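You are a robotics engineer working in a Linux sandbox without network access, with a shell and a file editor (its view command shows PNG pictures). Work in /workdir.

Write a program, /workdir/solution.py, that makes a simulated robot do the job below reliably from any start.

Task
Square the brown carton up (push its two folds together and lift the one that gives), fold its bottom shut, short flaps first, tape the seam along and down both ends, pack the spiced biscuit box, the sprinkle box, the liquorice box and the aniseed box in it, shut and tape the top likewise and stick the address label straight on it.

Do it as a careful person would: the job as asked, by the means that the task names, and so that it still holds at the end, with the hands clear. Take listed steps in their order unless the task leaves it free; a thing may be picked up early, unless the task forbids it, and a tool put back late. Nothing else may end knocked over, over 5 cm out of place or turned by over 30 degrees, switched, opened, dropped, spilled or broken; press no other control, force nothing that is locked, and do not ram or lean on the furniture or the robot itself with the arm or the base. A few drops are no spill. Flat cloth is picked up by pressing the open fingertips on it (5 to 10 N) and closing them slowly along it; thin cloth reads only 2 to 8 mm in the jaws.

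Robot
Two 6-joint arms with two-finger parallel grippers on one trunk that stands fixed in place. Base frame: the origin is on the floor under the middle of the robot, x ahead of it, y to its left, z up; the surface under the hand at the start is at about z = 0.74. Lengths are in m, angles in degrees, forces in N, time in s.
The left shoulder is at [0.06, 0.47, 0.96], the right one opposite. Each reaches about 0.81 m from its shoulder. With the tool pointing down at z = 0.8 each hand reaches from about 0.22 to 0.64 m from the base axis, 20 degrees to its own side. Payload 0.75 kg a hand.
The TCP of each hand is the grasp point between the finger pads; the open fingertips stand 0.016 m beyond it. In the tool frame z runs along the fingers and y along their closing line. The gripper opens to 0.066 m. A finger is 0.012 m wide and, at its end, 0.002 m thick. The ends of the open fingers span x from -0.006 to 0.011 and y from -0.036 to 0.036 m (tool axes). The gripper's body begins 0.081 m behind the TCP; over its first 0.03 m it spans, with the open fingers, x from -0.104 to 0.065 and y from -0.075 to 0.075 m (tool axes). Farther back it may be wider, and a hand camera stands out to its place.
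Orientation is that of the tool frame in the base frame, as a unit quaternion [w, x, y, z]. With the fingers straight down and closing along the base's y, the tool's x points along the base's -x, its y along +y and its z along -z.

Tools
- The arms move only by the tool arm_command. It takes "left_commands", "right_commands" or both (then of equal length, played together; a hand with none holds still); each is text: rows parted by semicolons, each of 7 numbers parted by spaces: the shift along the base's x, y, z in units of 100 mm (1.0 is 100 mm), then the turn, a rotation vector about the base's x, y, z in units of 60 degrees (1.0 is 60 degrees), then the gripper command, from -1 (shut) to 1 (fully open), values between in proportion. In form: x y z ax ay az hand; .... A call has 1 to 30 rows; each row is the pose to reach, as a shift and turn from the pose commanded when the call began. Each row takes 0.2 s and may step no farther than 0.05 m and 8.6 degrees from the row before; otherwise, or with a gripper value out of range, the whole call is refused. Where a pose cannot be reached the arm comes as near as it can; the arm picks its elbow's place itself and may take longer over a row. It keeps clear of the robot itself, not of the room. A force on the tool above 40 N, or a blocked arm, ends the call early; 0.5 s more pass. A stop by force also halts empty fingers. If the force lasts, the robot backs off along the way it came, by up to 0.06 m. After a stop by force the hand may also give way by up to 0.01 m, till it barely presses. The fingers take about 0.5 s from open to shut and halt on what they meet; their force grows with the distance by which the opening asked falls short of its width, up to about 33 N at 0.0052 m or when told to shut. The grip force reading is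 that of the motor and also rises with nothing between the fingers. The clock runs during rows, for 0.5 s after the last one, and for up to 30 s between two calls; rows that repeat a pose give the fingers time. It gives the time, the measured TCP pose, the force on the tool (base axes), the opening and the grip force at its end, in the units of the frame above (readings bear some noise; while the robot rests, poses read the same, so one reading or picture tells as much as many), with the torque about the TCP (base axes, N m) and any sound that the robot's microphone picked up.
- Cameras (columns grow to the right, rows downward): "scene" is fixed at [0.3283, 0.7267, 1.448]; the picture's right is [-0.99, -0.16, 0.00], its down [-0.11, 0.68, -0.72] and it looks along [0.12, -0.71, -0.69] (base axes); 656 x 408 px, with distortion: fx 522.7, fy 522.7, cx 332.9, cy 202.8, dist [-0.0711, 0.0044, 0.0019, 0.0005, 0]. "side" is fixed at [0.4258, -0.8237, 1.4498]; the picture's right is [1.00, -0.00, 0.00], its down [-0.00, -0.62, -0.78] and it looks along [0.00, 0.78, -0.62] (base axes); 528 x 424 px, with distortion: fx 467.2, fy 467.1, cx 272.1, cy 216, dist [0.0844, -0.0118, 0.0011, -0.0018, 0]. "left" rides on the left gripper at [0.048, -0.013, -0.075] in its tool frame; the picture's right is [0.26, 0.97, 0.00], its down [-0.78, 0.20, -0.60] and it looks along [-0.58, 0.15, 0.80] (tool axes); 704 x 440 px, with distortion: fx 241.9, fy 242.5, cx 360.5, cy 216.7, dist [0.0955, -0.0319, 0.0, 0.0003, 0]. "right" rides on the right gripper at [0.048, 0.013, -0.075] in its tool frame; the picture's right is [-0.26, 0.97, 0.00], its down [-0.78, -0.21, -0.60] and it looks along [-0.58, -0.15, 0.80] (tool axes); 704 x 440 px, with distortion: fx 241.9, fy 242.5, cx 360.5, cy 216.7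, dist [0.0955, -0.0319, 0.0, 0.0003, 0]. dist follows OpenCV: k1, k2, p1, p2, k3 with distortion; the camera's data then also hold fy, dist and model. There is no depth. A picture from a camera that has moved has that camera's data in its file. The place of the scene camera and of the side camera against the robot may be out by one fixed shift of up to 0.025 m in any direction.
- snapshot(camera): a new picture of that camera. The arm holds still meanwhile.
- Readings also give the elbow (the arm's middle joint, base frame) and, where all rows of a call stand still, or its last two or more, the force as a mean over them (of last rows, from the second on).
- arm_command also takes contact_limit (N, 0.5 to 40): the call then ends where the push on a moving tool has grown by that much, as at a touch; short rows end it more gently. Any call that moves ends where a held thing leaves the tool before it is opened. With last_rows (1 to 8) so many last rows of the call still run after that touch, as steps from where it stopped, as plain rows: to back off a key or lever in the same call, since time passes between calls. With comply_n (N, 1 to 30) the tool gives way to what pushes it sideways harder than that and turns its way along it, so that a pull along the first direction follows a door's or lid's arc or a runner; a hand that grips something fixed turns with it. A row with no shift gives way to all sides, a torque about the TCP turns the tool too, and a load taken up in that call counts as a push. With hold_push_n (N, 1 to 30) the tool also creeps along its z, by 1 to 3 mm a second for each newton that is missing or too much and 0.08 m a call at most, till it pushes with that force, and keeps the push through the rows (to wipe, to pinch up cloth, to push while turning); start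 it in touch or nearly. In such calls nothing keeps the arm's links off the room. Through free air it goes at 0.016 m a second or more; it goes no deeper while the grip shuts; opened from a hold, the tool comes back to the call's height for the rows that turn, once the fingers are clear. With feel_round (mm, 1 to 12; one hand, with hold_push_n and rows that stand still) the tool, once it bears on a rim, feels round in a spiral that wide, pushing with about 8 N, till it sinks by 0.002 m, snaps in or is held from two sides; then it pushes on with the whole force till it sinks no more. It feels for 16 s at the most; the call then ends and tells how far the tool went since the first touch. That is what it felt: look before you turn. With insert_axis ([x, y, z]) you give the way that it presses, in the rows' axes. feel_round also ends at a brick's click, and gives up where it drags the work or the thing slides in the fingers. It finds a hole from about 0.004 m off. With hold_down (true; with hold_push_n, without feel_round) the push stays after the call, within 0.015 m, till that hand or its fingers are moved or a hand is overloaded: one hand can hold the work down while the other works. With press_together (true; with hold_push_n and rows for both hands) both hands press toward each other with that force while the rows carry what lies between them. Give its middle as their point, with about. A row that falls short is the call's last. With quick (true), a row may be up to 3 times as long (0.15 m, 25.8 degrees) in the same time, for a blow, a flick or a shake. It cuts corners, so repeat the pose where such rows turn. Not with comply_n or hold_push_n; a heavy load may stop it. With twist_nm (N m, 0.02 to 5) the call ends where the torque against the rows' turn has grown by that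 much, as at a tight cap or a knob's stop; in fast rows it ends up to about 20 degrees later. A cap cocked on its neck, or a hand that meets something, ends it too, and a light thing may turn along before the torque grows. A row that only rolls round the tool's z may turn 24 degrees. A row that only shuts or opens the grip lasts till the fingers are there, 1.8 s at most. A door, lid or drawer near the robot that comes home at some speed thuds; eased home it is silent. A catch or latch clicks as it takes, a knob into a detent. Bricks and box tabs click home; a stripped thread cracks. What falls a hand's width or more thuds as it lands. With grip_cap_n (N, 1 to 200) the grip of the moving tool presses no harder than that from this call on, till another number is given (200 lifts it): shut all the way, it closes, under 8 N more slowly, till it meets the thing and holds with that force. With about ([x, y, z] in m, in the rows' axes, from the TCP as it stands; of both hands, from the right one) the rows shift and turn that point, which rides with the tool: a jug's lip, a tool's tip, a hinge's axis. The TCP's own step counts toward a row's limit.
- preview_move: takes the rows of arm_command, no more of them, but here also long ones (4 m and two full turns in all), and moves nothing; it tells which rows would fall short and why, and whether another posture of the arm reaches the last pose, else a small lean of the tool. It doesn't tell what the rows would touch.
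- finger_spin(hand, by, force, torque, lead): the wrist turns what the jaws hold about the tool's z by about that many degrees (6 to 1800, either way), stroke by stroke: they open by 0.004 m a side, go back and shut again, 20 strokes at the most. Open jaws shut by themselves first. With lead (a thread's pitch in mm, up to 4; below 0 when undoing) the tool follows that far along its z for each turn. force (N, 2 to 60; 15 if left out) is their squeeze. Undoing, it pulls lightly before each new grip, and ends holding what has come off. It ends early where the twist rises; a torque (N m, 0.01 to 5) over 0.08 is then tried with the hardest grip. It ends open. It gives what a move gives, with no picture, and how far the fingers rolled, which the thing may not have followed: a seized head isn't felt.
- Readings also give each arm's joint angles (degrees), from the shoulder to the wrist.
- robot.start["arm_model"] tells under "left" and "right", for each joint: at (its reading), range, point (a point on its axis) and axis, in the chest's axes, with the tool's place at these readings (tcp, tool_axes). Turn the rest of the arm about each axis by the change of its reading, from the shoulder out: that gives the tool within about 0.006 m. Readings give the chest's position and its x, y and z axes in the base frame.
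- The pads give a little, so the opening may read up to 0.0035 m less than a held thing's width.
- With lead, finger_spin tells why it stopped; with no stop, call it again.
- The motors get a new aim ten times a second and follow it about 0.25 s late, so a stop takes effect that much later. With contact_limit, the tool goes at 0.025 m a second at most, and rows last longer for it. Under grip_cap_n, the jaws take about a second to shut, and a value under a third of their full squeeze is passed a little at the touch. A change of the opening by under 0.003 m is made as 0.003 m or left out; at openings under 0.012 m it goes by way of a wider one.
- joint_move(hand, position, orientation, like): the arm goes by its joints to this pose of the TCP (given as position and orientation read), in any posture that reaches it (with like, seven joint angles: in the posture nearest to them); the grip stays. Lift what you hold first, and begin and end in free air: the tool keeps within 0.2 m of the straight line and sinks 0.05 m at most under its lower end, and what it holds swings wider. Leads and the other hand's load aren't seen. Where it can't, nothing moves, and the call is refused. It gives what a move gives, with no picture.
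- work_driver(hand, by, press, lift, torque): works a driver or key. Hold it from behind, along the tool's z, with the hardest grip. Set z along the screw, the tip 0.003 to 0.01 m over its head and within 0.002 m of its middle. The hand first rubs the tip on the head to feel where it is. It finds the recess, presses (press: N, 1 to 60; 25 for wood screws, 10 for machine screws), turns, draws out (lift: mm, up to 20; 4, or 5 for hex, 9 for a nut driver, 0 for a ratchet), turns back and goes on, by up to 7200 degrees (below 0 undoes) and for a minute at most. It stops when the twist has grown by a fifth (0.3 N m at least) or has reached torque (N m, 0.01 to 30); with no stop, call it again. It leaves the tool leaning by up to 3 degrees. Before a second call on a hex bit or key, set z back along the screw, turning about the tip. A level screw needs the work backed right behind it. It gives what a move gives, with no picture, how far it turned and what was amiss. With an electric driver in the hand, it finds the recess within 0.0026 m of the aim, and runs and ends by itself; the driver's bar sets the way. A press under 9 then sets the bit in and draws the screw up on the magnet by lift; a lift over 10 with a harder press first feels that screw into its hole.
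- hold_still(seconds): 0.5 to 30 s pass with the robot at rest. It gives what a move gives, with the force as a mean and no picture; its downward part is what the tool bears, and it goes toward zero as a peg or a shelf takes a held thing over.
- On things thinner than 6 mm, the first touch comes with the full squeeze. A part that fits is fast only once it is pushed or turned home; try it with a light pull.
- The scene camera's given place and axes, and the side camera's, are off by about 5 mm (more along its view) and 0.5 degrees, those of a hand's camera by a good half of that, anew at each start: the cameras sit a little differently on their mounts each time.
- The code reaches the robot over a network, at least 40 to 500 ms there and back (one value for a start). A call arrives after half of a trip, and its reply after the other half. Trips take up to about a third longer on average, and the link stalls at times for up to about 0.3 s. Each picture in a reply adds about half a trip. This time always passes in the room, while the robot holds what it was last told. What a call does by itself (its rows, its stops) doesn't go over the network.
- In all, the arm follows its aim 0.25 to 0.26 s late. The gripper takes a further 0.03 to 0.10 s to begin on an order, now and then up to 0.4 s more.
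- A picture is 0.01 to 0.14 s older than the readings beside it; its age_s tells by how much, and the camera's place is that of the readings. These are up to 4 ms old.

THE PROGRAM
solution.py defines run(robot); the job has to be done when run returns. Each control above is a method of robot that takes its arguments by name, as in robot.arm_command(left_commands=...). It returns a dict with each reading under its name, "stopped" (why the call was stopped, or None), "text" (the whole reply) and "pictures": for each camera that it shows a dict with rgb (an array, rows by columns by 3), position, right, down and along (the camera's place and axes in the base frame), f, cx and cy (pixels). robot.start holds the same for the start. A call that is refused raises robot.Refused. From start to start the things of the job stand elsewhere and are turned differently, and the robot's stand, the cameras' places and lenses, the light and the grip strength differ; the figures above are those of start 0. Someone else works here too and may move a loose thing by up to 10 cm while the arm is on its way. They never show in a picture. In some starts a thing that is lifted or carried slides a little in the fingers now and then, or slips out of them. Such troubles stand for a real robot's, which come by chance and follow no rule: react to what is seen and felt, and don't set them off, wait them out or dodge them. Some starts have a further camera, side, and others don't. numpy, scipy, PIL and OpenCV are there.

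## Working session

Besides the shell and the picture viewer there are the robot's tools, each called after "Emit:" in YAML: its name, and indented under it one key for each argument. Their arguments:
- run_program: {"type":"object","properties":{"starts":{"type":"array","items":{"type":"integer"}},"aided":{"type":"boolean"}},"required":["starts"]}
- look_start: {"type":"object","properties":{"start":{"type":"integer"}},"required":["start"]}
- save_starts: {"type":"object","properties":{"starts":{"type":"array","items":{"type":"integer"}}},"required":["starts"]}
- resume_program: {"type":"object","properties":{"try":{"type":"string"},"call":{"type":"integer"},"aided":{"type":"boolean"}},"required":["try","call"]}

Start 0 reads:
time: 0.0
left_position: [0.3341, 0.1149, 1.0422]
left_orientation: [-0.008, 0.001, 1.0, 0.009]
left_ft_force: [0.6, -0.2, -0.8]
left_ft_torque: [-0.02, -0.01, 0.0]
left_grip_width: 0.066
left_finger_force: 0.0
left_joint angles: [52.3, 19.0, 0.0, 67.7, 0.1, 94.7, 52.1]
left_elbow: [0.1539, 0.348, 1.224]
right_position: [0.3677, -0.1961, 0.9765]
right_orientation: [-0.009, -0.001, 1.0, -0.007]
right_ft_force: [1.0, 0.2, -0.3]
right_ft_torque: [0.0, -0.02, -0.01]
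right_grip_width: 0.066
right_finger_force: 0.0
right_joint angles: [41.6, 12.6, 0.0, 89.7, 0.1, 79.1, 41.4]
right_elbow: [0.1519, -0.3879, 1.2399]
chest position: [-0.0001, 0.0001, 0.9601]
chest axes: [[1.0, -0.0002, 0.0], [0.0002, 1.0, 0.0], [0.0, 0.0, 1.0]]
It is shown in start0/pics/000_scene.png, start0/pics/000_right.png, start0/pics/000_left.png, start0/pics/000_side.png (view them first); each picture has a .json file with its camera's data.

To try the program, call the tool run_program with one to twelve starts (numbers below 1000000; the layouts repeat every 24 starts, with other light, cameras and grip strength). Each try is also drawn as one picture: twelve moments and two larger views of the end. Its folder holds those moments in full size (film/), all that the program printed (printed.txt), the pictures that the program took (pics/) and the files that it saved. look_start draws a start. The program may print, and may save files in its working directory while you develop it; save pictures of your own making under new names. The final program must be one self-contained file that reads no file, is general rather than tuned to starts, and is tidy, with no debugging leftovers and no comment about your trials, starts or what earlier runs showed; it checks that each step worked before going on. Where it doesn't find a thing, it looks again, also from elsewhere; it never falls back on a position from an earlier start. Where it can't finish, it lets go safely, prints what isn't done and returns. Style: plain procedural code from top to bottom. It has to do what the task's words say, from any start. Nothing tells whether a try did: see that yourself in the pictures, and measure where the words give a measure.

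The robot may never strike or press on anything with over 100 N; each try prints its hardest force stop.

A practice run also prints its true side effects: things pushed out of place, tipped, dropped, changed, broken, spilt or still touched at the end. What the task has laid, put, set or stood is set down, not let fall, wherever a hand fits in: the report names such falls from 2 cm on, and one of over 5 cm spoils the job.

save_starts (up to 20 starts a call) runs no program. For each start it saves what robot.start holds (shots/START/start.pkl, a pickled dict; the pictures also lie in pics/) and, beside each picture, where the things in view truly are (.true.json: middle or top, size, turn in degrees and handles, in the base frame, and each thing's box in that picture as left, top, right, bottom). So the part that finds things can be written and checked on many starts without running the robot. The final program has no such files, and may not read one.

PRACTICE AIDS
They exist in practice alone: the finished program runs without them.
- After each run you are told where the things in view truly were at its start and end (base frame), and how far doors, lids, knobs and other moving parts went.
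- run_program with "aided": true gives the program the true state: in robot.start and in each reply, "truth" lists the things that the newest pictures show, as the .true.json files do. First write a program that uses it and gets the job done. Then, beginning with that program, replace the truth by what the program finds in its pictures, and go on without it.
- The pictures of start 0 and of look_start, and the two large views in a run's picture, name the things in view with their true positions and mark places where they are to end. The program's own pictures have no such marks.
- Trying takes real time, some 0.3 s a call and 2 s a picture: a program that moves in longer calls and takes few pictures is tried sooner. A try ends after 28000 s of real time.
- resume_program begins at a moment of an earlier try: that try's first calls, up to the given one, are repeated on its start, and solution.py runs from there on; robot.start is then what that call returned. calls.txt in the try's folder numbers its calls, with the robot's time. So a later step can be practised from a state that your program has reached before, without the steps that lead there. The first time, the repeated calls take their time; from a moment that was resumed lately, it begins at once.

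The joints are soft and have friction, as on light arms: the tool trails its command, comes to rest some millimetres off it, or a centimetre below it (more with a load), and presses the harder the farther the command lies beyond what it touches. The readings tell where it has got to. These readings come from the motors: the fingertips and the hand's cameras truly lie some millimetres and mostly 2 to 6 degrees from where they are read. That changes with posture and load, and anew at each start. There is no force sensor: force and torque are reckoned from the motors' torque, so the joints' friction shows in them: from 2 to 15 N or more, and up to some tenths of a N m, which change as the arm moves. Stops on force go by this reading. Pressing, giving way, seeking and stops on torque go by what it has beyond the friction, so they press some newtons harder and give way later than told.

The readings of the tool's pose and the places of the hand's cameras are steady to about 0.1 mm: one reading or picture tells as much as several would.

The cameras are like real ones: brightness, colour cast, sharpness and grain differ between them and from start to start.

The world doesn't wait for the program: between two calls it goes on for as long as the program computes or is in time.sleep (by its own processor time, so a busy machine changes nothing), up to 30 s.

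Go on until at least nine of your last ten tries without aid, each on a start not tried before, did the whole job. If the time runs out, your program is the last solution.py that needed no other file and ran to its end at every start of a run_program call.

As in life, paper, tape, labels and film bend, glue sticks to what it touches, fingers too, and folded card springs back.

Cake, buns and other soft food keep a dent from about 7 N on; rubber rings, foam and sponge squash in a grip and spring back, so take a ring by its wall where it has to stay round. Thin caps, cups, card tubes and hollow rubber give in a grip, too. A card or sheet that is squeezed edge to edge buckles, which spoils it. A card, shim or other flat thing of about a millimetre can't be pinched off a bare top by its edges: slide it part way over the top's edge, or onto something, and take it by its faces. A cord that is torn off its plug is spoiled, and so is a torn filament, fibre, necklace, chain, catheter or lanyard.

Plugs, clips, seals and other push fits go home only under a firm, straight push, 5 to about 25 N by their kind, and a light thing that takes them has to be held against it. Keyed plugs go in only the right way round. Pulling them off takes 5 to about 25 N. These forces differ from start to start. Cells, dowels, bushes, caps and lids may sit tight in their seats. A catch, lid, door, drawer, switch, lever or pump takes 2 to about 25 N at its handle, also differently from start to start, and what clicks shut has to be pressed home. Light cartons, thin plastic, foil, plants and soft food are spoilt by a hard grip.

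```bash
cd /workdir; ls -laR . | head -100; nproc; free -g; python3 -V
```

```text
.:
total 16
drwxr-xr-x  4 agent agent 4096 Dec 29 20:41 .
drwxr-xr-x 22 root  root  4096 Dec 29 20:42 ..
drwxr-xr-x  2 agent agent 4096 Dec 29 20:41 pics
drwxr-xr-x  3 agent agent 4096 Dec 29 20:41 start0

./pics:
total 8
drwxr-xr-x 2 agent agent 4096 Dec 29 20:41 .
drwxr-xr-x 4 agent agent 4096 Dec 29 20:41 ..

./start0:
total 12
drwxr-xr-x 3 agent agent 4096 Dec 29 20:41 .
drwxr-xr-x 4 agent agent 4096 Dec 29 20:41 ..
drwxr-xr-x 2 agent agent 4096 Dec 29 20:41 pics

./start0/pics:
total 1508
drwxr-xr-x 2 agent agent   4096 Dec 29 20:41 .
drwxr-xr-x 3 agent agent   4096 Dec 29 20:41 ..
-rw-r--r-- 1 agent agent    272 Jan  1  1970 000_left.json
-rw-r--r-- 1 agent agent 450673 Jan  1  1970 000_left.png
-rw-r--r-- 1 agent agent    274 Jan  1  1970 000_right.json
-rw-r--r-- 1 agent agent 367488 Jan  1  1970 000_right.png
-rw-r--r-- 1 agent agent    276 Jan  1  1970 000_scene.json
-rw-r--r-- 1 agent agent 344217 Jan  1  1970 000_scene.png
-rw-r--r-- 1 agent agent    273 Jan  1  1970 000_side.json
-rw-r--r-- 1 agent agent 347519 Jan  1  1970 000_side.png
2
               total        used        free      shared  buff/cache   available
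Mem:               3           0           3           0           0           3
Swap:              0           0           0
Python 3.13.15
```

View /workdir/start0/pics/000_scene.png

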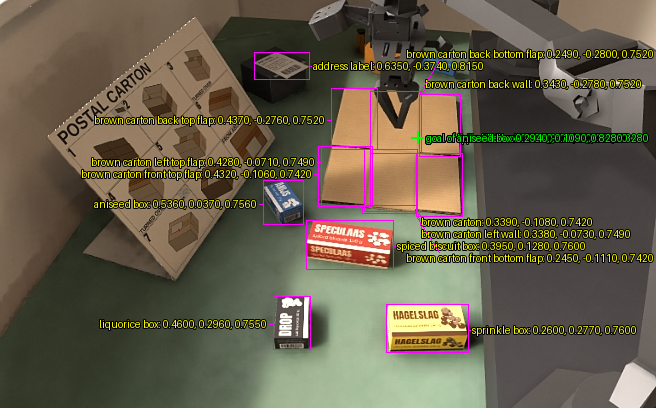

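View /workdir/start0/pics/000_side.png

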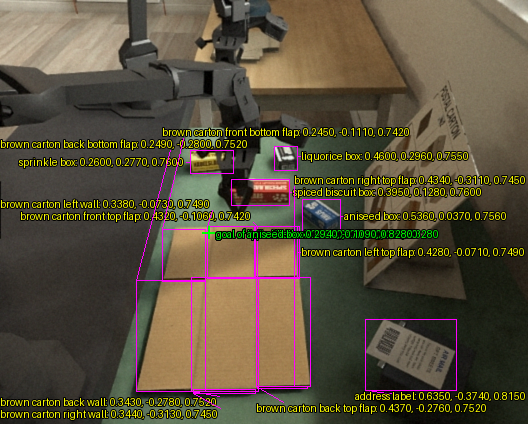

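View /workdir/start0/pics/000_left.png

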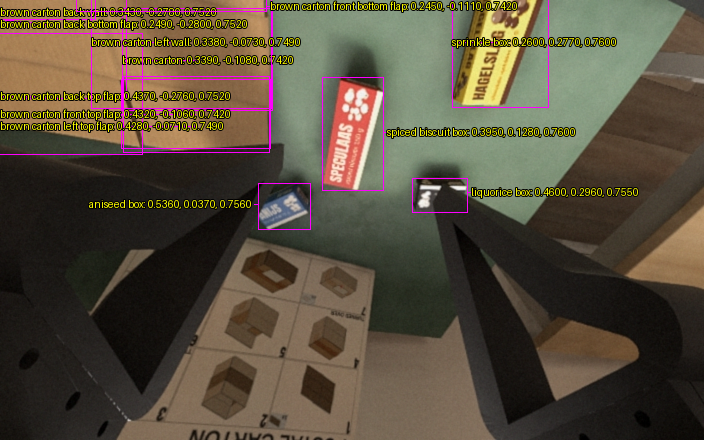

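View /workdir/start0/pics/000_right.png

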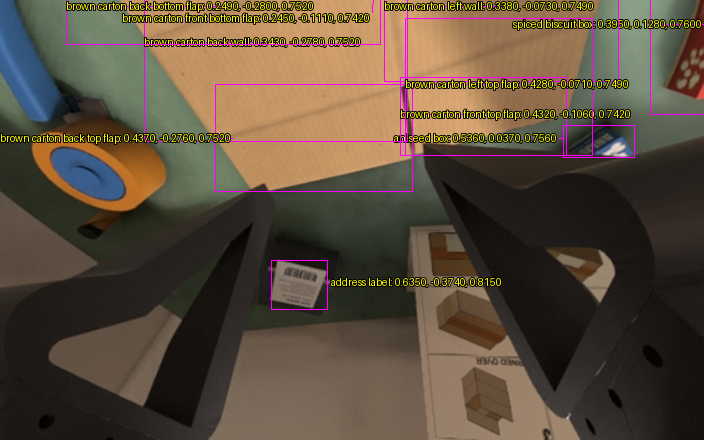

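Emit:
save_starts:
  starts: [0,1,2,3,4,5,6,7,8,9,10,11,12,13,14,15,16,17,18,19]

```text
shots/0: start.pkl, pics/000_scene.true.json, pics/000_right.true.json, pics/000_left.true.json, pics/000_side.true.json
shots/1: start.pkl, pics/000_scene.true.json, pics/000_right.true.json, pics/000_left.true.json, pics/000_side.true.json
shots/2: start.pkl, pics/000_scene.true.json, pics/000_right.true.json, pics/000_left.true.json, pics/000_side.true.json
shots/3: start.pkl, pics/000_scene.true.json, pics/000_right.true.json, pics/000_left.true.json, pics/000_side.true.json
shots/4: start.pkl, pics/000_scene.true.json, pics/000_right.true.json, pics/000_left.true.json, pics/000_side.true.json
shots/5: start.pkl, pics/000_scene.true.json, pics/000_right.true.json, pics/000_left.true.json, pics/000_side.true.json
shots/6: start.pkl, pics/000_scene.true.json, pics/000_right.true.json, pics/000_left.true.json, pics/000_side.true.json
shots/7: start.pkl, pics/000_scene.true.json, pics/000_right.true.json, pics/000_left.true.json, pics/000_side.true.json
shots/8: start.pkl, pics/000_scene.true.json, pics/000_right.true.json, pics/000_left.true.json, pics/000_side.true.json
shots/9: start.pkl, pics/000_scene.true.json, pics/000_right.true.json, pics/000_left.true.json, pics/000_side.true.json
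shots/10: start.pkl, pics/000_scene.true.json, pics/000_right.true.json, pics/000_left.true.json, pics/000_side.true.json
shots/11: start.pkl, pics/000_scene.true.json, pics/000_right.true.json, pics/000_left.true.json, pics/000_side.true.json
shots/12: start.pkl, pics/000_scene.true.json, pics/000_right.true.json, pics/000_left.true.json, pics/000_side.true.json
shots/13: start.pkl, pics/000_scene.true.json, pics/000_right.true.json, pics/000_left.true.json, pics/000_side.true.json
shots/14: start.pkl, pics/000_scene.true.json, pics/000_right.true.json, pics/000_left.true.json, pics/000_side.true.json
shots/15: start.pkl, pics/000_scene.true.json, pics/000_right.true.json, pics/000_left.true.json, pics/000_side.true.json
shots/16: start.pkl, pics/000_scene.true.json, pics/000_right.true.json, pics/000_left.true.json, pics/000_side.true.json
shots/17: start.pkl, pics/000_scene.true.json, pics/000_right.true.json, pics/000_left.true.json, pics/000_side.true.json
shots/18: start.pkl, pics/000_scene.true.json, pics/000_right.true.json, pics/000_left.true.json, pics/000_side.true.json
shots/19: start.pkl, pics/000_scene.true.json, pics/000_right.true.json, pics/000_left.true.json, pics/000_side.true.json
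```

```bash
cd /workdir; cat start0/pics/*.json; ls -R shots | head -40; pip list 2>/dev/null
```

```text
{"position": [0.2865, 0.1007, 1.1169], "right": [-0.2531, 0.9672, 0.0209], "down": [0.7851, 0.1927, 0.5887], "along": [0.5654, 0.1654, -0.808], "f": 241.9, "cx": 360.5, "cy": 216.7, "fy": 242.5, "dist": [0.0955, -0.0319, 0.0, 0.0003, 0], "model": "radial", "age_s": 0.023}{"position": [0.322, -0.1818, 1.0523], "right": [0.2536, 0.9672, -0.0175], "down": [0.7871, -0.1959, 0.5849], "along": [0.5623, -0.162, -0.8109], "f": 241.9, "cx": 360.5, "cy": 216.7, "fy": 242.5, "dist": [0.0955, -0.0319, 0.0, 0.0003, 0], "model": "radial", "age_s": 0.032}{"position": [0.3283, 0.7267, 1.448], "right": [-0.9867, -0.1628, 0.0], "down": [-0.1123, 0.6809, -0.7237], "along": [0.1178, -0.7141, -0.6901], "f": 522.7, "cx": 332.9, "cy": 202.8, "fy": 522.7, "dist": [-0.0711, 0.0044, 0.0019, 0.0005, 0], "model": "radial", "age_s": 0.044}{"position": [0.4258, -0.8237, 1.4498], "right": [1.0, -0.0003, 0.0], "down": [-0.0002, -0.625, -0.7806], "along": [0.0002, 0.7806, -0.625], "f": 467.2, "cx": 272.1, "cy": 216.0, "fy": 467.1, "dist": [0.0844, -0.0118, 0.0011, -0.0018, 0], "model": "radial", "age_s": 0.039}shots:
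0
1
10
11
12
13
14
15
16
17
18
19
2
3
4
5
6
7
8
9

shots/0:
pics
start.pkl

shots/0/pics:
000_left.json
000_left.png
000_left.true.json
000_right.json
000_right.png
000_right.true.json
000_scene.json
000_scene.png
000_scene.true.json
000_side.json
000_side.png
000_side.true.json
```

```bash
cd /workdir; cat shots/0/pics/000_scene.true.json; echo; python3 -c "
import pickle
s=pickle.load(open('shots/0/start.pkl','rb'))
for k,v in s.items():
    if k=='pictures':
        for c,p in v.items(): print(c,{a:(b if a!='rgb' else b.shape) for a,b in p.items()})
    else: print(k,':',v)
"; python3 -c "
import numpy, scipy, cv2, PIL; print(numpy.__version__, scipy.__version__, cv2.__version__, PIL.__version__)
import pkgutil; print([m.name for m in pkgutil.iter_modules() if not m.name.startswith('_')][-150:])"
```

```text
{"time_s": 0.0, "things": [{"name": "brown carton", "centre": [0.339, -0.108, 0.742], "size": [0.24, 0.101, 0.004], "yaw": -88.0, "tilt": 0, "foot_top_z": [0.74, 0.743], "box": [362, 205, 417, 213]}, {"name": "spiced biscuit box", "centre": [0.395, 0.128, 0.76], "size": [0.14, 0.055, 0.04], "yaw": 179.0, "tilt": 0, "foot_top_z": [0.74, 0.78], "box": [306, 220, 393, 269]}, {"name": "brown carton inside", "top": [0.294, -0.109, 0.828], "size": [0.228, 0.158], "yaw": -88.0}, {"name": "sprinkle box", "centre": [0.26, 0.277, 0.76], "size": [0.11, 0.055, 0.04], "yaw": -170.0, "tilt": 0, "foot_top_z": [0.74, 0.78], "box": [386, 304, 468, 352]}, {"name": "liquorice box", "centre": [0.46, 0.296, 0.755], "size": [0.075, 0.05, 0.03], "yaw": -80.0, "tilt": 0, "foot_top_z": [0.74, 0.77], "box": [273, 296, 310, 349]}, {"name": "aniseed box", "centre": [0.536, 0.037, 0.756], "size": [0.08, 0.045, 0.032], "yaw": 128.0, "tilt": 0, "foot_top_z": [0.74, 0.772], "box": [263, 180, 303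, 224]}, {"name": "address label", "centre": [0.635, -0.374, 0.815], "size": [0.076, 0.114, 0.0], "yaw": -123.0, "tilt": 0, "foot_top_z": [0.814, 0.816], "box": [254, 52, 309, 79]}, {"name": "brown carton back wall", "centre": [0.343, -0.278, 0.752], "moves": "turns", "axis": [-1.0, -0.03, 0.0], "pivot": [0.346, -0.398, 0.75], "now": 178.0, "shut_open": [90.0, 0.0], "box": [370, 91, 421, 153]}, {"name": "brown carton back top flap", "centre": [0.437, -0.276, 0.752], "handles": [[0.472, -0.275, 0.752]], "moves": "turns", "axis": [-0.03, 1.0, 0.0], "pivot": [0.394, -0.277, 0.752], "now": 0.0, "shut_open": [90.0, 0.0], "box": [331, 88, 377, 149]}, {"name": "brown carton front top flap", "centre": [0.432, -0.106, 0.742], "handles": [[0.467, -0.105, 0.742]], "moves": "turns", "axis": [0.03, -1.0, 0.0], "pivot": [0.389, -0.107, 0.742], "now": 0.0, "shut_open": [90.0, 0.0], "box": [318, 146, 370, 206]}, {"name": "brown carton left wall", "centre": [0.338, -0.073, 0.749], "moves": "turns", "axis": [-1.0, -0.03, 0.0], "pivot": [0.34, -0.158, 0.75], "now": 2.0, "shut_open": [90.0, 0.0], "box": [364, 149, 417, 211]}, {"name": "brown carton right wall", "centre": [0.344, -0.313, 0.745], "moves": "turns", "axis": [-1.0, -0.03, 0.0], "pivot": [0.342, -0.228, 0.743], "now": 2.0, "shut_open": [90.0, 0.0]}, {"name": "brown carton left top flap", "centre": [0.428, -0.071, 0.749], "handles": [[0.462, -0.07, 0.749]], "moves": "turns", "axis": [-0.03, 1.0, -0.03], "pivot": [0.384, -0.072, 0.749], "now": 0.0, "shut_open": [90.0, 0.0], "box": [321, 146, 372, 205]}, {"name": "brown carton right top flap", "centre": [0.434, -0.311, 0.745], "handles": [[0.469, -0.31, 0.745]], "moves": "turns", "axis": [0.03, -1.0, 0.03], "pivot": [0.391, -0.312, 0.745], "now": -0.0, "shut_open": [90.0, 0.0]}, {"name":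 "brown carton back bottom flap", "centre": [0.249, -0.28, 0.752], "handles": [[0.215, -0.32, 0.752]], "moves": "turns", "axis": [0.03, -1.0, 0.0], "pivot": [0.292, -0.279, 0.752], "now": 0.0, "shut_open": [90.0, 0.0], "box": [419, 94, 460, 156]}, {"name": "brown carton front bottom flap", "centre": [0.245, -0.111, 0.742], "handles": [[0.209, -0.073, 0.742]], "moves": "turns", "axis": [-0.03, 1.0, 0.0], "pivot": [0.288, -0.109, 0.742], "now": 0.0, "shut_open": [90.0, 0.0], "box": [416, 153, 462, 216]}]}
stopped : None
text : time: 0.0
left_position: [0.3341, 0.1149, 1.0422]
left_orientation: [-0.008, 0.001, 1.0, 0.009]
left_ft_force: [0.6, -0.2, -0.8]
left_ft_torque: [-0.02, -0.01, 0.0]
left_grip_width: 0.066
left_finger_force: 0.0
left_joint angles: [52.3, 19.0, 0.0, 67.7, 0.1, 94.7, 52.1]
left_elbow: [0.1539, 0.348, 1.224]
right_position: [0.3677, -0.1961, 0.9765]
right_orientation: [-0.009, -0.001, 1.0, -0.007]
right_ft_force: [1.0, 0.2, -0.3]
right_ft_torque: [0.0, -0.02, -0.01]
right_grip_width: 0.066
right_finger_force: 0.0
right_joint angles: [41.6, 12.6, 0.0, 89.7, 0.1, 79.1, 41.4]
right_elbow: [0.1519, -0.3879, 1.2399]
chest position: [-0.0001, 0.0001, 0.9601]
chest axes: [[1.0, -0.0002, 0.0], [0.0002, 1.0, 0.0], [0.0, 0.0, 1.0]]
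time : 0.0
left_position : [0.3341, 0.1149, 1.0422]
left_orientation : [-0.008, 0.001, 1.0, 0.009]
left_ft_force : [0.6, -0.2, -0.8]
left_ft_torque : [-0.02, -0.01, 0.0]
left_grip_width : 0.066
left_finger_force : 0.0
left_joint angles : [52.3, 19.0, 0.0, 67.7, 0.1, 94.7, 52.1]
left_elbow : [0.1539, 0.348, 1.224]
right_position : [0.3677, -0.1961, 0.9765]
right_orientation : [-0.009, -0.001, 1.0, -0.007]
right_ft_force : [1.0, 0.2, -0.3]
right_ft_torque : [0.0, -0.02, -0.01]
right_grip_width : 0.066
right_finger_force : 0.0
right_joint angles : [41.6, 12.6, 0.0, 89.7, 0.1, 79.1, 41.4]
right_elbow : [0.1519, -0.3879, 1.2399]
chest position : [-0.0001, 0.0001, 0.9601]
chest axes : [[1.0, -0.0002, 0.0], [0.0002, 1.0, 0.0], [0.0, 0.0, 1.0]]
scene {'position': array([0.3283, 0.7267, 1.448 ]), 'right': array([-0.9867, -0.1628,  0.    ]), 'down': array([-0.1123,  0.6809, -0.7237]), 'along': array([ 0.1178, -0.7141, -0.6901]), 'f': 522.7, 'cx': 332.9, 'cy': 202.8, 'fy': 522.7, 'dist': array([-0.0711,  0.0044,  0.0019,  0.0005,  0.    ]), 'model': 'radial', 'age_s': 0.044, 'rgb': (408, 656, 3)}
right {'position': array([ 0.322 , -0.1818,  1.0523]), 'right': array([ 0.2536,  0.9672, -0.0175]), 'down': array([ 0.7871, -0.1959,  0.5849]), 'along': array([ 0.5623, -0.162 , -0.8109]), 'f': 241.9, 'cx': 360.5, 'cy': 216.7, 'fy': 242.5, 'dist': array([ 0.0955, -0.0319,  0.    ,  0.0003,  0.    ]), 'model': 'radial', 'age_s': 0.032, 'rgb': (440, 704, 3)}
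left {'position': array([0.2865, 0.1007, 1.1169]), 'right': array([-0.2531,  0.9672,  0.0209]), 'down': array([0.7851, 0.1927, 0.5887]), 'along': array([ 0.5654,  0.1654, -0.808 ]), 'f': 241.9, 'cx': 360.5, 'cy': 216.7, 'fy': 242.5, 'dist': array([ 0.0955, -0.0319,  0.    ,  0.0003,  0.    ]), 'model': 'radial', 'age_s': 0.023, 'rgb': (440, 704, 3)}
side {'position': array([ 0.4258, -0.8237,  1.4498]), 'right': array([ 1.e+00, -3.e-04,  0.e+00]), 'down': array([-2.000e-04, -6.250e-01, -7.806e-01]), 'along': array([ 2.000e-04,  7.806e-01, -6.250e-01]), 'f': 467.2, 'cx': 272.1, 'cy': 216.0, 'fy': 467.1, 'dist': array([ 0.0844, -0.0118,  0.0011, -0.0018,  0.    ]), 'model': 'radial', 'age_s': 0.039, 'rgb': (424, 528, 3)}
arm_model : {'left': {'at': [52.3, 18.96, 0.01, 67.67, 0.09, 94.71, 52.12], 'range': [[-175.0, 175.0], [-104.0, 70.0], [0.0, 0.0], [2.0, 178.0], [-175.0, 175.0], [-105.0, 126.0], [-175.0, 175.0]], 'point': [[0.06, 0.47, -0.0481], [0.06, 0.47, 0.0], [0.06, 0.47, 0.0], [0.154, 0.3483, 0.2644], [0.2761, 0.1903, 0.2761], [0.3372, 0.1113, 0.282], [0.3355, 0.1132, 0.1773]], 'axis': [[0.0, 0.0, -1.0], [0.7913, 0.6115, 0.0], [0.0, 0.0, 0.0], [0.7913, 0.6115, 0.0], [-0.6104, 0.7899, -0.0587], [0.7913, 0.6114, -0.0016], [0.0156, -0.0176, 0.9997]], 'slides': [False, False, False, False, False, False, False], 'tcp': [0.3341, 0.1148, 0.0823], 'tool_axes': [[-0.9999, 0.0024, 0.0149], [0.0027, 0.9998, 0.0175], [-0.0148, 0.0176, -0.9997]]}, 'right': {'at': [41.63, 12.58, 0.0, 89.67, 0.12, 79.09, 41.41], 'range': [[-175.0, 175.0], [-104.0, 70.0], [0.0, 0.0], [2.0, 178.0], [-175.0, 175.0], [-105.0, 126.0], [-175.0, 175.0]], 'point': [[0.06, -0.47, -0.048], [0.06, -0.47, 0.0], [0.06, -0.47, 0.0], [0.1523, -0.388, 0.2798], [0.2984, -0.2582, 0.2374], [0.3714, -0.1932, 0.2162],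 [0.3694, -0.1947, 0.1115]], 'axis': [[0.0, 0.0, 1.0], [-0.6643, 0.7475, 0.0], [0.0, 0.0, 0.0], [-0.6643, 0.7475, 0.0], [0.7304, 0.6492, -0.2122], [-0.664, 0.7478, 0.0021], [-0.0189, -0.0139, -0.9997]], 'slides': [False, False, False, False, False, False, False], 'tcp': [0.3677, -0.196, 0.0165], 'tool_axes': [[-0.9998, -0.0024, 0.0181], [-0.0027, 0.9999, -0.0139], [-0.0181, -0.0139, -0.9997]]}}
2.3.5 1.16.1 4.12.0 12.3.0
['functools', 'genericpath', 'getopt', 'getpass', 'gettext', 'glob', 'graphlib', 'gzip', 'hashlib', 'heapq', 'hmac', 'html', 'http', 'idlelib', 'imaplib', 'importlib', 'inspect', 'io', 'ipaddress', 'json', 'keyword', 'linecache', 'locale', 'logging', 'lzma', 'mailbox', 'mimetypes', 'modulefinder', 'multiprocessing', 'netrc', 'ntpath', 'nturl2path', 'numbers', 'opcode', 'operator', 'optparse', 'os', 'pathlib', 'pdb', 'pickle', 'pickletools', 'pkgutil', 'platform', 'plistlib', 'poplib', 'posixpath', 'pprint', 'profile', 'pstats', 'pty', 'py_compile', 'pyclbr', 'pydoc', 'pydoc_data', 'queue', 'quopri', 'random', 're', 'reprlib', 'rlcompleter', 'runpy', 'sched', 'secrets', 'selectors', 'shelve', 'shlex', 'shutil', 'signal', 'site', 'smtplib', 'socket', 'socketserver', 'sqlite3', 'sre_compile', 'sre_constants', 'sre_parse', 'ssl', 'stat', 'statistics', 'string', 'stringprep', 'struct', 'subprocess', 'symtable', 'sysconfig', 'tabnanny', 'tarfile', 'tempfile', 'test', 'textwrap', 'this', 'threading', 'timeit', 'tkinter', 'token', 'tokenize', 'tomllib', 'trace', 'traceback', 'tracemalloc', 'tty', 'turtle', 'turtledemo', 'types', 'typing', 'unittest', 'urllib', 'uuid', 'venv', 'warnings', 'wave', 'weakref', 'webbrowser', 'wsgiref', 'xml', 'xmlrpc', 'zipapp', 'zipfile', 'zipimport', 'zoneinfo', 'array', 'binascii', 'cmath', 'fcntl', 'grp', 'math', 'mmap', 'pyexpat',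 'readline', 'resource', 'select', 'syslog', 'termios', 'unicodedata', 'xxlimited', 'xxlimited_35', 'xxsubtype', 'zlib', 'OpenGL', 'PIL', 'absl', 'etils', 'fsspec', 'glfw', 'importlib_resources', 'mujoco', 'numpy', 'scipy', 'typing_extensions', 'zipp']
```

Emit:
save_starts:
  starts: [20,21,22,23,24,25,26,27,28,29,30,31,32,33,34,35,36,37,38,39]

```text
shots/20: start.pkl, pics/000_scene.true.json, pics/000_right.true.json, pics/000_left.true.json, pics/000_side.true.json
shots/21: start.pkl, pics/000_scene.true.json, pics/000_right.true.json, pics/000_left.true.json, pics/000_side.true.json
shots/22: start.pkl, pics/000_scene.true.json, pics/000_right.true.json, pics/000_left.true.json, pics/000_side.true.json
shots/23: start.pkl, pics/000_scene.true.json, pics/000_right.true.json, pics/000_left.true.json, pics/000_side.true.json
shots/24: start.pkl, pics/000_scene.true.json, pics/000_right.true.json, pics/000_left.true.json, pics/000_side.true.json
shots/25: start.pkl, pics/000_scene.true.json, pics/000_right.true.json, pics/000_left.true.json, pics/000_side.true.json
shots/26: start.pkl, pics/000_scene.true.json, pics/000_right.true.json, pics/000_left.true.json, pics/000_side.true.json
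shots/27: start.pkl, pics/000_scene.true.json, pics/000_right.true.json, pics/000_left.true.json, pics/000_side.true.json
shots/28: start.pkl, pics/000_scene.true.json, pics/000_right.true.json, pics/000_left.true.json, pics/000_side.true.json
shots/29: start.pkl, pics/000_scene.true.json, pics/000_right.true.json, pics/000_left.true.json, pics/000_side.true.json
shots/30: start.pkl, pics/000_scene.true.json, pics/000_right.true.json, pics/000_left.true.json, pics/000_side.true.json
shots/31: start.pkl, pics/000_scene.true.json, pics/000_right.true.json, pics/000_left.true.json, pics/000_side.true.json
shots/32: start.pkl, pics/000_scene.true.json, pics/000_right.true.json, pics/000_left.true.json, pics/000_side.true.json
shots/33: start.pkl, pics/000_scene.true.json, pics/000_right.true.json, pics/000_left.true.json, pics/000_side.true.json
shots/34: start.pkl, pics/000_scene.true.json, pics/000_right.true.json, pics/000_left.true.json, pics/000_side.true.json
shots/35: start.pkl, pics/000_scene.true.json, pics/000_right.true.json, pics/000_left.true.json, pics/000_side.true.json
shots/36: start.pkl, pics/000_scene.true.json, pics/000_right.true.json, pics/000_left.true.json, pics/000_side.true.json
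shots/37: start.pkl, pics/000_scene.true.json, pics/000_right.true.json, pics/000_left.true.json, pics/000_side.true.json
shots/38: start.pkl, pics/000_scene.true.json, pics/000_right.true.json, pics/000_left.true.json, pics/000_side.true.json
shots/39: start.pkl, pics/000_scene.true.json, pics/000_right.true.json, pics/000_left.true.json, pics/000_side.true.json
```

```bash
cd /workdir; mkdir -p v; cat > mont.py <<'E'
import sys,cv2,numpy as np
def mont(files,out,cols=3,scale=1.0,labels=None):
    ims=[]
    for i,f in enumerate(files):
        im=cv2.imread(f) if isinstance(f,str) else f
        if im is None: im=np.zeros((10,10,3),np.uint8)
        im=cv2.resize(im,None,fx=scale,fy=scale,interpolation=cv2.INTER_CUBIC if scale>1 else cv2.INTER_AREA)
        t=labels[i] if labels else (f[-32:] if isinstance(f,str) else str(i))
        cv2.putText(im,t,(4,14),0,0.45,(0,0,0),3);cv2.putText(im,t,(4,14),0,0.45,(0,255,255),1)
        ims.append(im)
    h=max(i.shape[0] for i in ims);w=max(i.shape[1] for i in ims)
    rows=(len(ims)+cols-1)//cols
    M=np.zeros((rows*h,cols*w,3),np.uint8)
    for k,im in enumerate(ims):
        r,c=divmod(k,cols);M[r*h:r*h+im.shape[0],c*w:c*w+im.shape[1]]=im
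    cv2.imwrite(out,M)
if __name__=='__main__':
    mont(sys.argv[4:],sys.argv[1],int(sys.argv[2]),float(sys.argv[3]))
E
python3 mont.py v/a.png 3 0.9 shots/{0,1,2,3,4,5,6,7,8}/pics/000_scene.png
python3 mont.py v/b.png 1 2.5 shots/0/pics/000_scene.png
python3 - <<'E'
import json,glob,os
for s in range(40):
    th={}
    for f in glob.glob(f'shots/{s}/pics/*.true.json'):
        for t in json.load(open(f))['things']: th[t['name']]=t
    print(s,os.path.exists(f'shots/{s}/pics/000_side.png'),' | '.join(f"{n[:8]} {th[n].get('centre')} {th[n].get('yaw')}" for n in th if 'wall' not in n and 'flap' not in n and 'inside' not in n), th['brown carton']['size'])
E
```

```text
0 True brown ca [0.339, -0.108, 0.742] -88.0 | spiced b [0.395, 0.128, 0.76] 179.0 | sprinkle [0.26, 0.277, 0.76] -170.0 | liquoric [0.46, 0.296, 0.755] -80.0 | aniseed  [0.536, 0.037, 0.756] 128.0 | address  [0.635, -0.374, 0.815] -123.0 [0.24, 0.101, 0.004]
1 True brown ca [0.443, -0.025, 0.742] -90.0 | spiced b [0.308, 0.314, 0.76] -50.0 | sprinkle [0.504, 0.273, 0.76] -170.0 | liquoric [0.554, 0.166, 0.755] -30.0 | aniseed  [0.28, 0.123, 0.756] 32.0 | address  [0.705, -0.366, 0.815] -78.0 | blue tap [0.412, -0.384, 0.769] 1.0 [0.24, 0.101, 0.004]
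2 True brown ca [0.4, -0.065, 0.742] -90.0 | spiced b [0.401, 0.118, 0.76] 16.0 | sprinkle [0.431, 0.268, 0.76] 179.0 | liquoric [0.598, -0.08, 0.755] -176.0 | aniseed  [0.613, 0.228, 0.756] -121.0 | address  [0.615, -0.42, 0.815] -90.0 [0.24, 0.101, 0.004]
3 True brown ca [0.4, -0.06, 0.742] -88.0 | spiced b [0.321, 0.332, 0.76] 136.0 | sprinkle [0.588, 0.234, 0.76] -176.0 | liquoric [0.504, 0.333, 0.755] 80.0 | aniseed  [0.418, 0.187, 0.756] 37.0 | address  [0.663, -0.327, 0.815] -79.0 [0.24, 0.101, 0.004]
4 True brown ca [0.35, 0.015, 0.742] -66.0 | spiced b [0.279, 0.335, 0.76] 45.0 | sprinkle [0.412, 0.25, 0.76] 66.0 | liquoric [0.548, 0.125, 0.755] 92.0 | aniseed  [0.567, 0.337, 0.756] -142.0 | address  [0.588, -0.298, 0.815] -98.0 | blue tap [0.366, -0.365, 0.769] -1.0 [0.24, 0.101, 0.004]
5 True brown ca [0.377, -0.022, 0.742] -82.0 | spiced b [0.276, 0.294, 0.76] -112.0 | sprinkle [0.422, 0.207, 0.76] 96.0 | liquoric [0.418, 0.416, 0.755] 61.0 | aniseed  [0.536, 0.168, 0.756] 174.0 | address  [0.596, -0.334, 0.815] -103.0 [0.24, 0.101, 0.004]
6 True brown ca [0.322, 0.048, 0.742] -98.0 | spiced b [0.506, 0.245, 0.76] -179.0 | sprinkle [0.309, 0.271, 0.76] 72.0 | liquoric [0.542, 0.146, 0.755] 156.0 | aniseed  [0.576, 0.388, 0.756] -8.0 | address  [0.606, -0.348, 0.815] -110.0 [0.24, 0.101, 0.004]
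7 True brown ca [0.496, -0.112, 0.742] -95.0 | spiced b [0.43, 0.342, 0.76] -55.0 | sprinkle [0.399, 0.182, 0.76] -74.0 | liquoric [0.64, 0.105, 0.755] -92.0 | aniseed  [0.625, 0.239, 0.756] 71.0 | address  [0.771, -0.378, 0.815] -94.0 | blue tap [0.541, -0.518, 0.769] -12.0 [0.24, 0.101, 0.004]
8 True brown ca [0.391, -0.021, 0.742] -101.0 | spiced b [0.254, 0.337, 0.76] 173.0 | sprinkle [0.4, 0.193, 0.76] 94.0 | liquoric [0.532, 0.165, 0.755] 99.0 | aniseed  [0.564, 0.299, 0.756] 118.0 | address  [0.581, -0.33, 0.815] -74.0 | blue tap [0.358, -0.486, 0.769] -3.0 | label fe [0.606, -0.323, 0.777] -74.0 [0.24, 0.101, 0.004]
9 True brown ca [0.4, 0.085, 0.742] -90.0 | spiced b [0.409, 0.431, 0.76] -92.0 | sprinkle [0.404, 0.282, 0.76] 164.0 | liquoric [0.595, 0.325, 0.755] 17.0 | aniseed  [0.593, -0.02, 0.756] 51.0 | address  [0.615, -0.27, 0.815] -90.0 | blue tap [0.409, -0.343, 0.769] -10.0 [0.24, 0.101, 0.004]
10 True brown ca [0.4, 0.085, 0.742] -90.0 | spiced b [0.282, 0.305, 0.76] -71.0 | sprinkle [0.386, 0.375, 0.76] -77.0 | liquoric [0.621, 0.199, 0.755] -86.0 | aniseed  [0.569, 0.295, 0.756] 80.0 | address  [0.615, -0.27, 0.815] -90.0 | blue tap [0.409, -0.343, 0.769] -10.0 [0.24, 0.101, 0.004]
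11 True brown ca [0.362, 0.106, 0.742] -81.0 | spiced b [0.388, 0.316, 0.76] 8.0 | sprinkle [0.542, 0.435, 0.76] -15.0 | liquoric [0.653, 0.115, 0.755] -112.0 | aniseed  [0.574, 0.249, 0.756] 3.0 | address  [0.676, -0.27, 0.815] -86.0 | blue tap [0.444, -0.3, 0.769] -10.0 [0.24, 0.101, 0.004]
12 True brown ca [0.286, -0.036, 0.742] -90.0 | spiced b [0.284, 0.355, 0.76] -101.0 | sprinkle [0.309, 0.18, 0.76] 111.0 | liquoric [0.524, 0.142, 0.755] -66.0 | aniseed  [0.502, 0.004, 0.756] -58.0 | address  [0.641, -0.363, 0.815] -111.0 | blue tap [0.35, -0.4, 0.769] -14.0 [0.24, 0.101, 0.004]
13 True brown ca [0.38, -0.07, 0.742] -80.0 | spiced b [0.239, 0.242, 0.76] -103.0 | sprinkle [0.375, 0.14, 0.76] -68.0 | liquoric [0.385, 0.295, 0.755] 22.0 | aniseed  [0.539, 0.22, 0.756] 34.0 | address  [0.627, -0.367, 0.815] -111.0 [0.24, 0.101, 0.004]
14 True brown ca [0.371, 0.051, 0.742] -94.0 | spiced b [0.307, 0.262, 0.76] -134.0 | sprinkle [0.384, 0.405, 0.76] 147.0 | liquoric [0.488, 0.27, 0.755] -97.0 | aniseed  [0.583, 0.103, 0.756] -134.0 | address  [0.629, -0.337, 0.815] -78.0 | blue tap [0.407, -0.356, 0.769] -11.0 [0.24, 0.101, 0.004]
15 True brown ca [0.405, 0.013, 0.742] -77.0 | spiced b [0.343, 0.317, 0.76] 86.0 | sprinkle [0.541, 0.359, 0.76] -97.0 | liquoric [0.639, -0.077, 0.755] 131.0 | aniseed  [0.596, 0.095, 0.756] -77.0 | address  [0.713, -0.361, 0.815] -97.0 | blue tap [0.396, -0.373, 0.769] -10.0 [0.24, 0.101, 0.004]
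16 True brown ca [0.353, 0.138, 0.742] -87.0 | spiced b [0.319, 0.356, 0.76] 107.0 | sprinkle [0.485, 0.371, 0.76] 137.0 | liquoric [0.636, 0.464, 0.755] 47.0 | aniseed  [0.625, 0.261, 0.756] -112.0 | address  [0.683, -0.199, 0.815] -123.0 [0.24, 0.101, 0.004]
17 True brown ca [0.462, -0.078, 0.742] -89.0 | spiced b [0.634, 0.261, 0.76] 125.0 | sprinkle [0.31, 0.336, 0.76] -88.0 | liquoric [0.403, 0.325, 0.755] 63.0 | aniseed  [0.653, 0.092, 0.756] -172.0 | address  [0.665, -0.37, 0.815] -90.0 [0.24, 0.101, 0.004]
18 True brown ca [0.45, 0.035, 0.742] -90.0 | spiced b [0.371, 0.256, 0.76] 163.0 | sprinkle [0.468, 0.392, 0.76] 17.0 | liquoric [0.609, 0.355, 0.755] 0.0 | aniseed  [0.637, 0.107, 0.756] -41.0 | address  [0.665, -0.32, 0.815] -90.0 [0.24, 0.101, 0.004]
19 True brown ca [0.413, -0.062, 0.742] -75.0 | spiced b [0.373, 0.236, 0.76] 71.0 | sprinkle [0.585, 0.264, 0.76] -99.0 | liquoric [0.498, 0.144, 0.755] -94.0 | aniseed  [0.606, 0.133, 0.756] -164.0 | address  [0.725, -0.326, 0.815] -117.0 [0.24, 0.101, 0.004]
20 True brown ca [0.333, -0.134, 0.742] -74.0 | spiced b [0.302, 0.122, 0.76] -84.0 | sprinkle [0.522, 0.244, 0.76] 131.0 | liquoric [0.451, 0.105, 0.755] -174.0 | aniseed  [0.645, -0.085, 0.756] -157.0 | address  [0.648, -0.446, 0.815] -110.0 [0.24, 0.101, 0.004]
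21 True brown ca [0.315, 0.009, 0.742] -99.0 | spiced b [0.248, 0.309, 0.76] 88.0 | sprinkle [0.342, 0.218, 0.76] 107.0 | liquoric [0.471, 0.274, 0.755] 111.0 | aniseed  [0.523, 0.135, 0.756] 73.0 | address  [0.673, -0.388, 0.815] -75.0 [0.24, 0.101, 0.004]
22 True brown ca [0.4, 0.085, 0.742] -90.0 | spiced b [0.254, 0.381, 0.76] 89.0 | sprinkle [0.44, 0.242, 0.76] -178.0 | liquoric [0.594, 0.269, 0.755] -152.0 | aniseed  [0.532, 0.417, 0.756] -171.0 | address  [0.615, -0.27, 0.815] -90.0 | blue tap [0.409, -0.343, 0.769] -10.0 [0.24, 0.101, 0.004]
23 True brown ca [0.365, -0.104, 0.742] -101.0 | spiced b [0.316, 0.098, 0.76] 169.0 | sprinkle [0.349, 0.218, 0.76] 91.0 | liquoric [0.579, 0.062, 0.755] 67.0 | aniseed  [0.458, 0.17, 0.756] 147.0 | address  [0.565, -0.42, 0.815] -90.0 | blue tap [0.359, -0.493, 0.769] -10.0 [0.24, 0.101, 0.004]
24 True brown ca [0.339, -0.108, 0.742] -88.0 | spiced b [0.395, 0.128, 0.76] 179.0 | sprinkle [0.26, 0.277, 0.76] -170.0 | liquoric [0.46, 0.296, 0.755] -80.0 | aniseed  [0.536, 0.037, 0.756] 128.0 | address  [0.635, -0.374, 0.815] -123.0 | label fe [0.657, -0.388, 0.777] -123.0 [0.24, 0.101, 0.004]
25 True brown ca [0.443, -0.025, 0.742] -90.0 | spiced b [0.308, 0.314, 0.76] -50.0 | sprinkle [0.504, 0.273, 0.76] -170.0 | liquoric [0.554, 0.166, 0.755] -30.0 | aniseed  [0.28, 0.123, 0.756] 32.0 | address  [0.705, -0.366, 0.815] -78.0 | blue tap [0.412, -0.384, 0.769] 1.0 [0.24, 0.101, 0.004]
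26 True brown ca [0.4, -0.065, 0.742] -90.0 | spiced b [0.401, 0.118, 0.76] 16.0 | sprinkle [0.431, 0.268, 0.76] 179.0 | liquoric [0.598, -0.08, 0.755] -176.0 | aniseed  [0.613, 0.228, 0.756] -121.0 | address  [0.615, -0.42, 0.815] -90.0 | blue tap [0.409, -0.493, 0.769] -10.0 [0.24, 0.101, 0.004]
27 True brown ca [0.4, -0.06, 0.742] -88.0 | spiced b [0.321, 0.332, 0.76] 136.0 | sprinkle [0.588, 0.234, 0.76] -176.0 | liquoric [0.504, 0.333, 0.755] 80.0 | aniseed  [0.418, 0.187, 0.756] 37.0 | address  [0.663, -0.327, 0.815] -79.0 | blue tap [0.414, -0.456, 0.769] 4.0 [0.24, 0.101, 0.004]
28 True brown ca [0.35, 0.015, 0.742] -66.0 | spiced b [0.279, 0.335, 0.76] 45.0 | sprinkle [0.412, 0.25, 0.76] 66.0 | liquoric [0.548, 0.125, 0.755] 92.0 | aniseed  [0.567, 0.337, 0.756] -142.0 | address  [0.588, -0.298, 0.815] -98.0 | blue tap [0.366, -0.365, 0.769] -1.0 [0.24, 0.101, 0.004]
29 True brown ca [0.377, -0.022, 0.742] -82.0 | spiced b [0.276, 0.294, 0.76] -112.0 | sprinkle [0.422, 0.207, 0.76] 96.0 | liquoric [0.418, 0.416, 0.755] 61.0 | aniseed  [0.536, 0.168, 0.756] 174.0 | address  [0.596, -0.334, 0.815] -103.0 [0.24, 0.101, 0.004]
30 True brown ca [0.322, 0.048, 0.742] -98.0 | spiced b [0.506, 0.245, 0.76] -179.0 | sprinkle [0.309, 0.271, 0.76] 72.0 | liquoric [0.542, 0.146, 0.755] 156.0 | aniseed  [0.576, 0.389, 0.756] -8.0 | address  [0.606, -0.348, 0.815] -110.0 [0.24, 0.101, 0.004]
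31 True brown ca [0.496, -0.112, 0.742] -95.0 | spiced b [0.43, 0.342, 0.76] -55.0 | sprinkle [0.399, 0.182, 0.76] -74.0 | liquoric [0.64, 0.105, 0.755] -92.0 | aniseed  [0.625, 0.239, 0.756] 71.0 | address  [0.771, -0.378, 0.815] -94.0 [0.24, 0.101, 0.004]
32 True brown ca [0.391, -0.021, 0.742] -101.0 | spiced b [0.254, 0.337, 0.76] 173.0 | sprinkle [0.4, 0.193, 0.76] 94.0 | liquoric [0.532, 0.165, 0.755] 99.0 | aniseed  [0.564, 0.299, 0.756] 118.0 | address  [0.581, -0.33, 0.815] -74.0 | blue tap [0.358, -0.486, 0.769] -3.0 | label fe [0.606, -0.323, 0.777] -74.0 [0.24, 0.101, 0.004]
33 True brown ca [0.4, 0.085, 0.742] -90.0 | spiced b [0.409, 0.431, 0.76] -92.0 | sprinkle [0.404, 0.282, 0.76] 164.0 | liquoric [0.595, 0.325, 0.755] 17.0 | aniseed  [0.593, -0.02, 0.756] 51.0 | address  [0.615, -0.27, 0.815] -90.0 | blue tap [0.409, -0.343, 0.769] -10.0 [0.24, 0.101, 0.004]
34 True brown ca [0.4, 0.085, 0.742] -90.0 | spiced b [0.282, 0.305, 0.76] -70.0 | sprinkle [0.386, 0.375, 0.76] -77.0 | liquoric [0.621, 0.199, 0.755] -86.0 | aniseed  [0.569, 0.295, 0.756] 80.0 | address  [0.615, -0.27, 0.815] -90.0 | blue tap [0.409, -0.343, 0.769] -10.0 [0.24, 0.101, 0.004]
35 True brown ca [0.362, 0.106, 0.742] -81.0 | spiced b [0.388, 0.316, 0.76] 8.0 | sprinkle [0.542, 0.435, 0.76] -15.0 | liquoric [0.653, 0.115, 0.755] -112.0 | aniseed  [0.574, 0.249, 0.756] 3.0 | address  [0.676, -0.27, 0.815] -86.0 [0.24, 0.101, 0.004]
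36 True brown ca [0.286, -0.036, 0.742] -90.0 | spiced b [0.284, 0.355, 0.76] -101.0 | sprinkle [0.309, 0.18, 0.76] 111.0 | liquoric [0.524, 0.142, 0.755] -66.0 | aniseed  [0.502, 0.004, 0.756] -58.0 | address  [0.641, -0.363, 0.815] -111.0 | blue tap [0.35, -0.4, 0.769] -14.0 [0.24, 0.101, 0.004]
37 True brown ca [0.38, -0.07, 0.742] -80.0 | spiced b [0.239, 0.242, 0.76] -103.0 | sprinkle [0.375, 0.14, 0.76] -68.0 | liquoric [0.385, 0.295, 0.755] 22.0 | aniseed  [0.539, 0.221, 0.756] 34.0 | address  [0.627, -0.367, 0.815] -111.0 | blue tap [0.378, -0.461, 0.769] -27.0 [0.24, 0.101, 0.004]
38 True brown ca [0.371, 0.051, 0.742] -94.0 | spiced b [0.307, 0.262, 0.76] -134.0 | sprinkle [0.384, 0.405, 0.76] 147.0 | liquoric [0.488, 0.27, 0.755] -97.0 | aniseed  [0.583, 0.103, 0.756] -134.0 | address  [0.629, -0.337, 0.815] -78.0 [0.24, 0.101, 0.004]
39 True brown ca [0.405, 0.013, 0.742] -77.0 | spiced b [0.343, 0.317, 0.76] 86.0 | sprinkle [0.541, 0.359, 0.76] -97.0 | liquoric [0.639, -0.077, 0.755] 131.0 | aniseed  [0.596, 0.095, 0.756] -77.0 | address  [0.713, -0.361, 0.815] -97.0 | blue tap [0.396, -0.373, 0.769] -10.0 [0.24, 0.101, 0.004]
```

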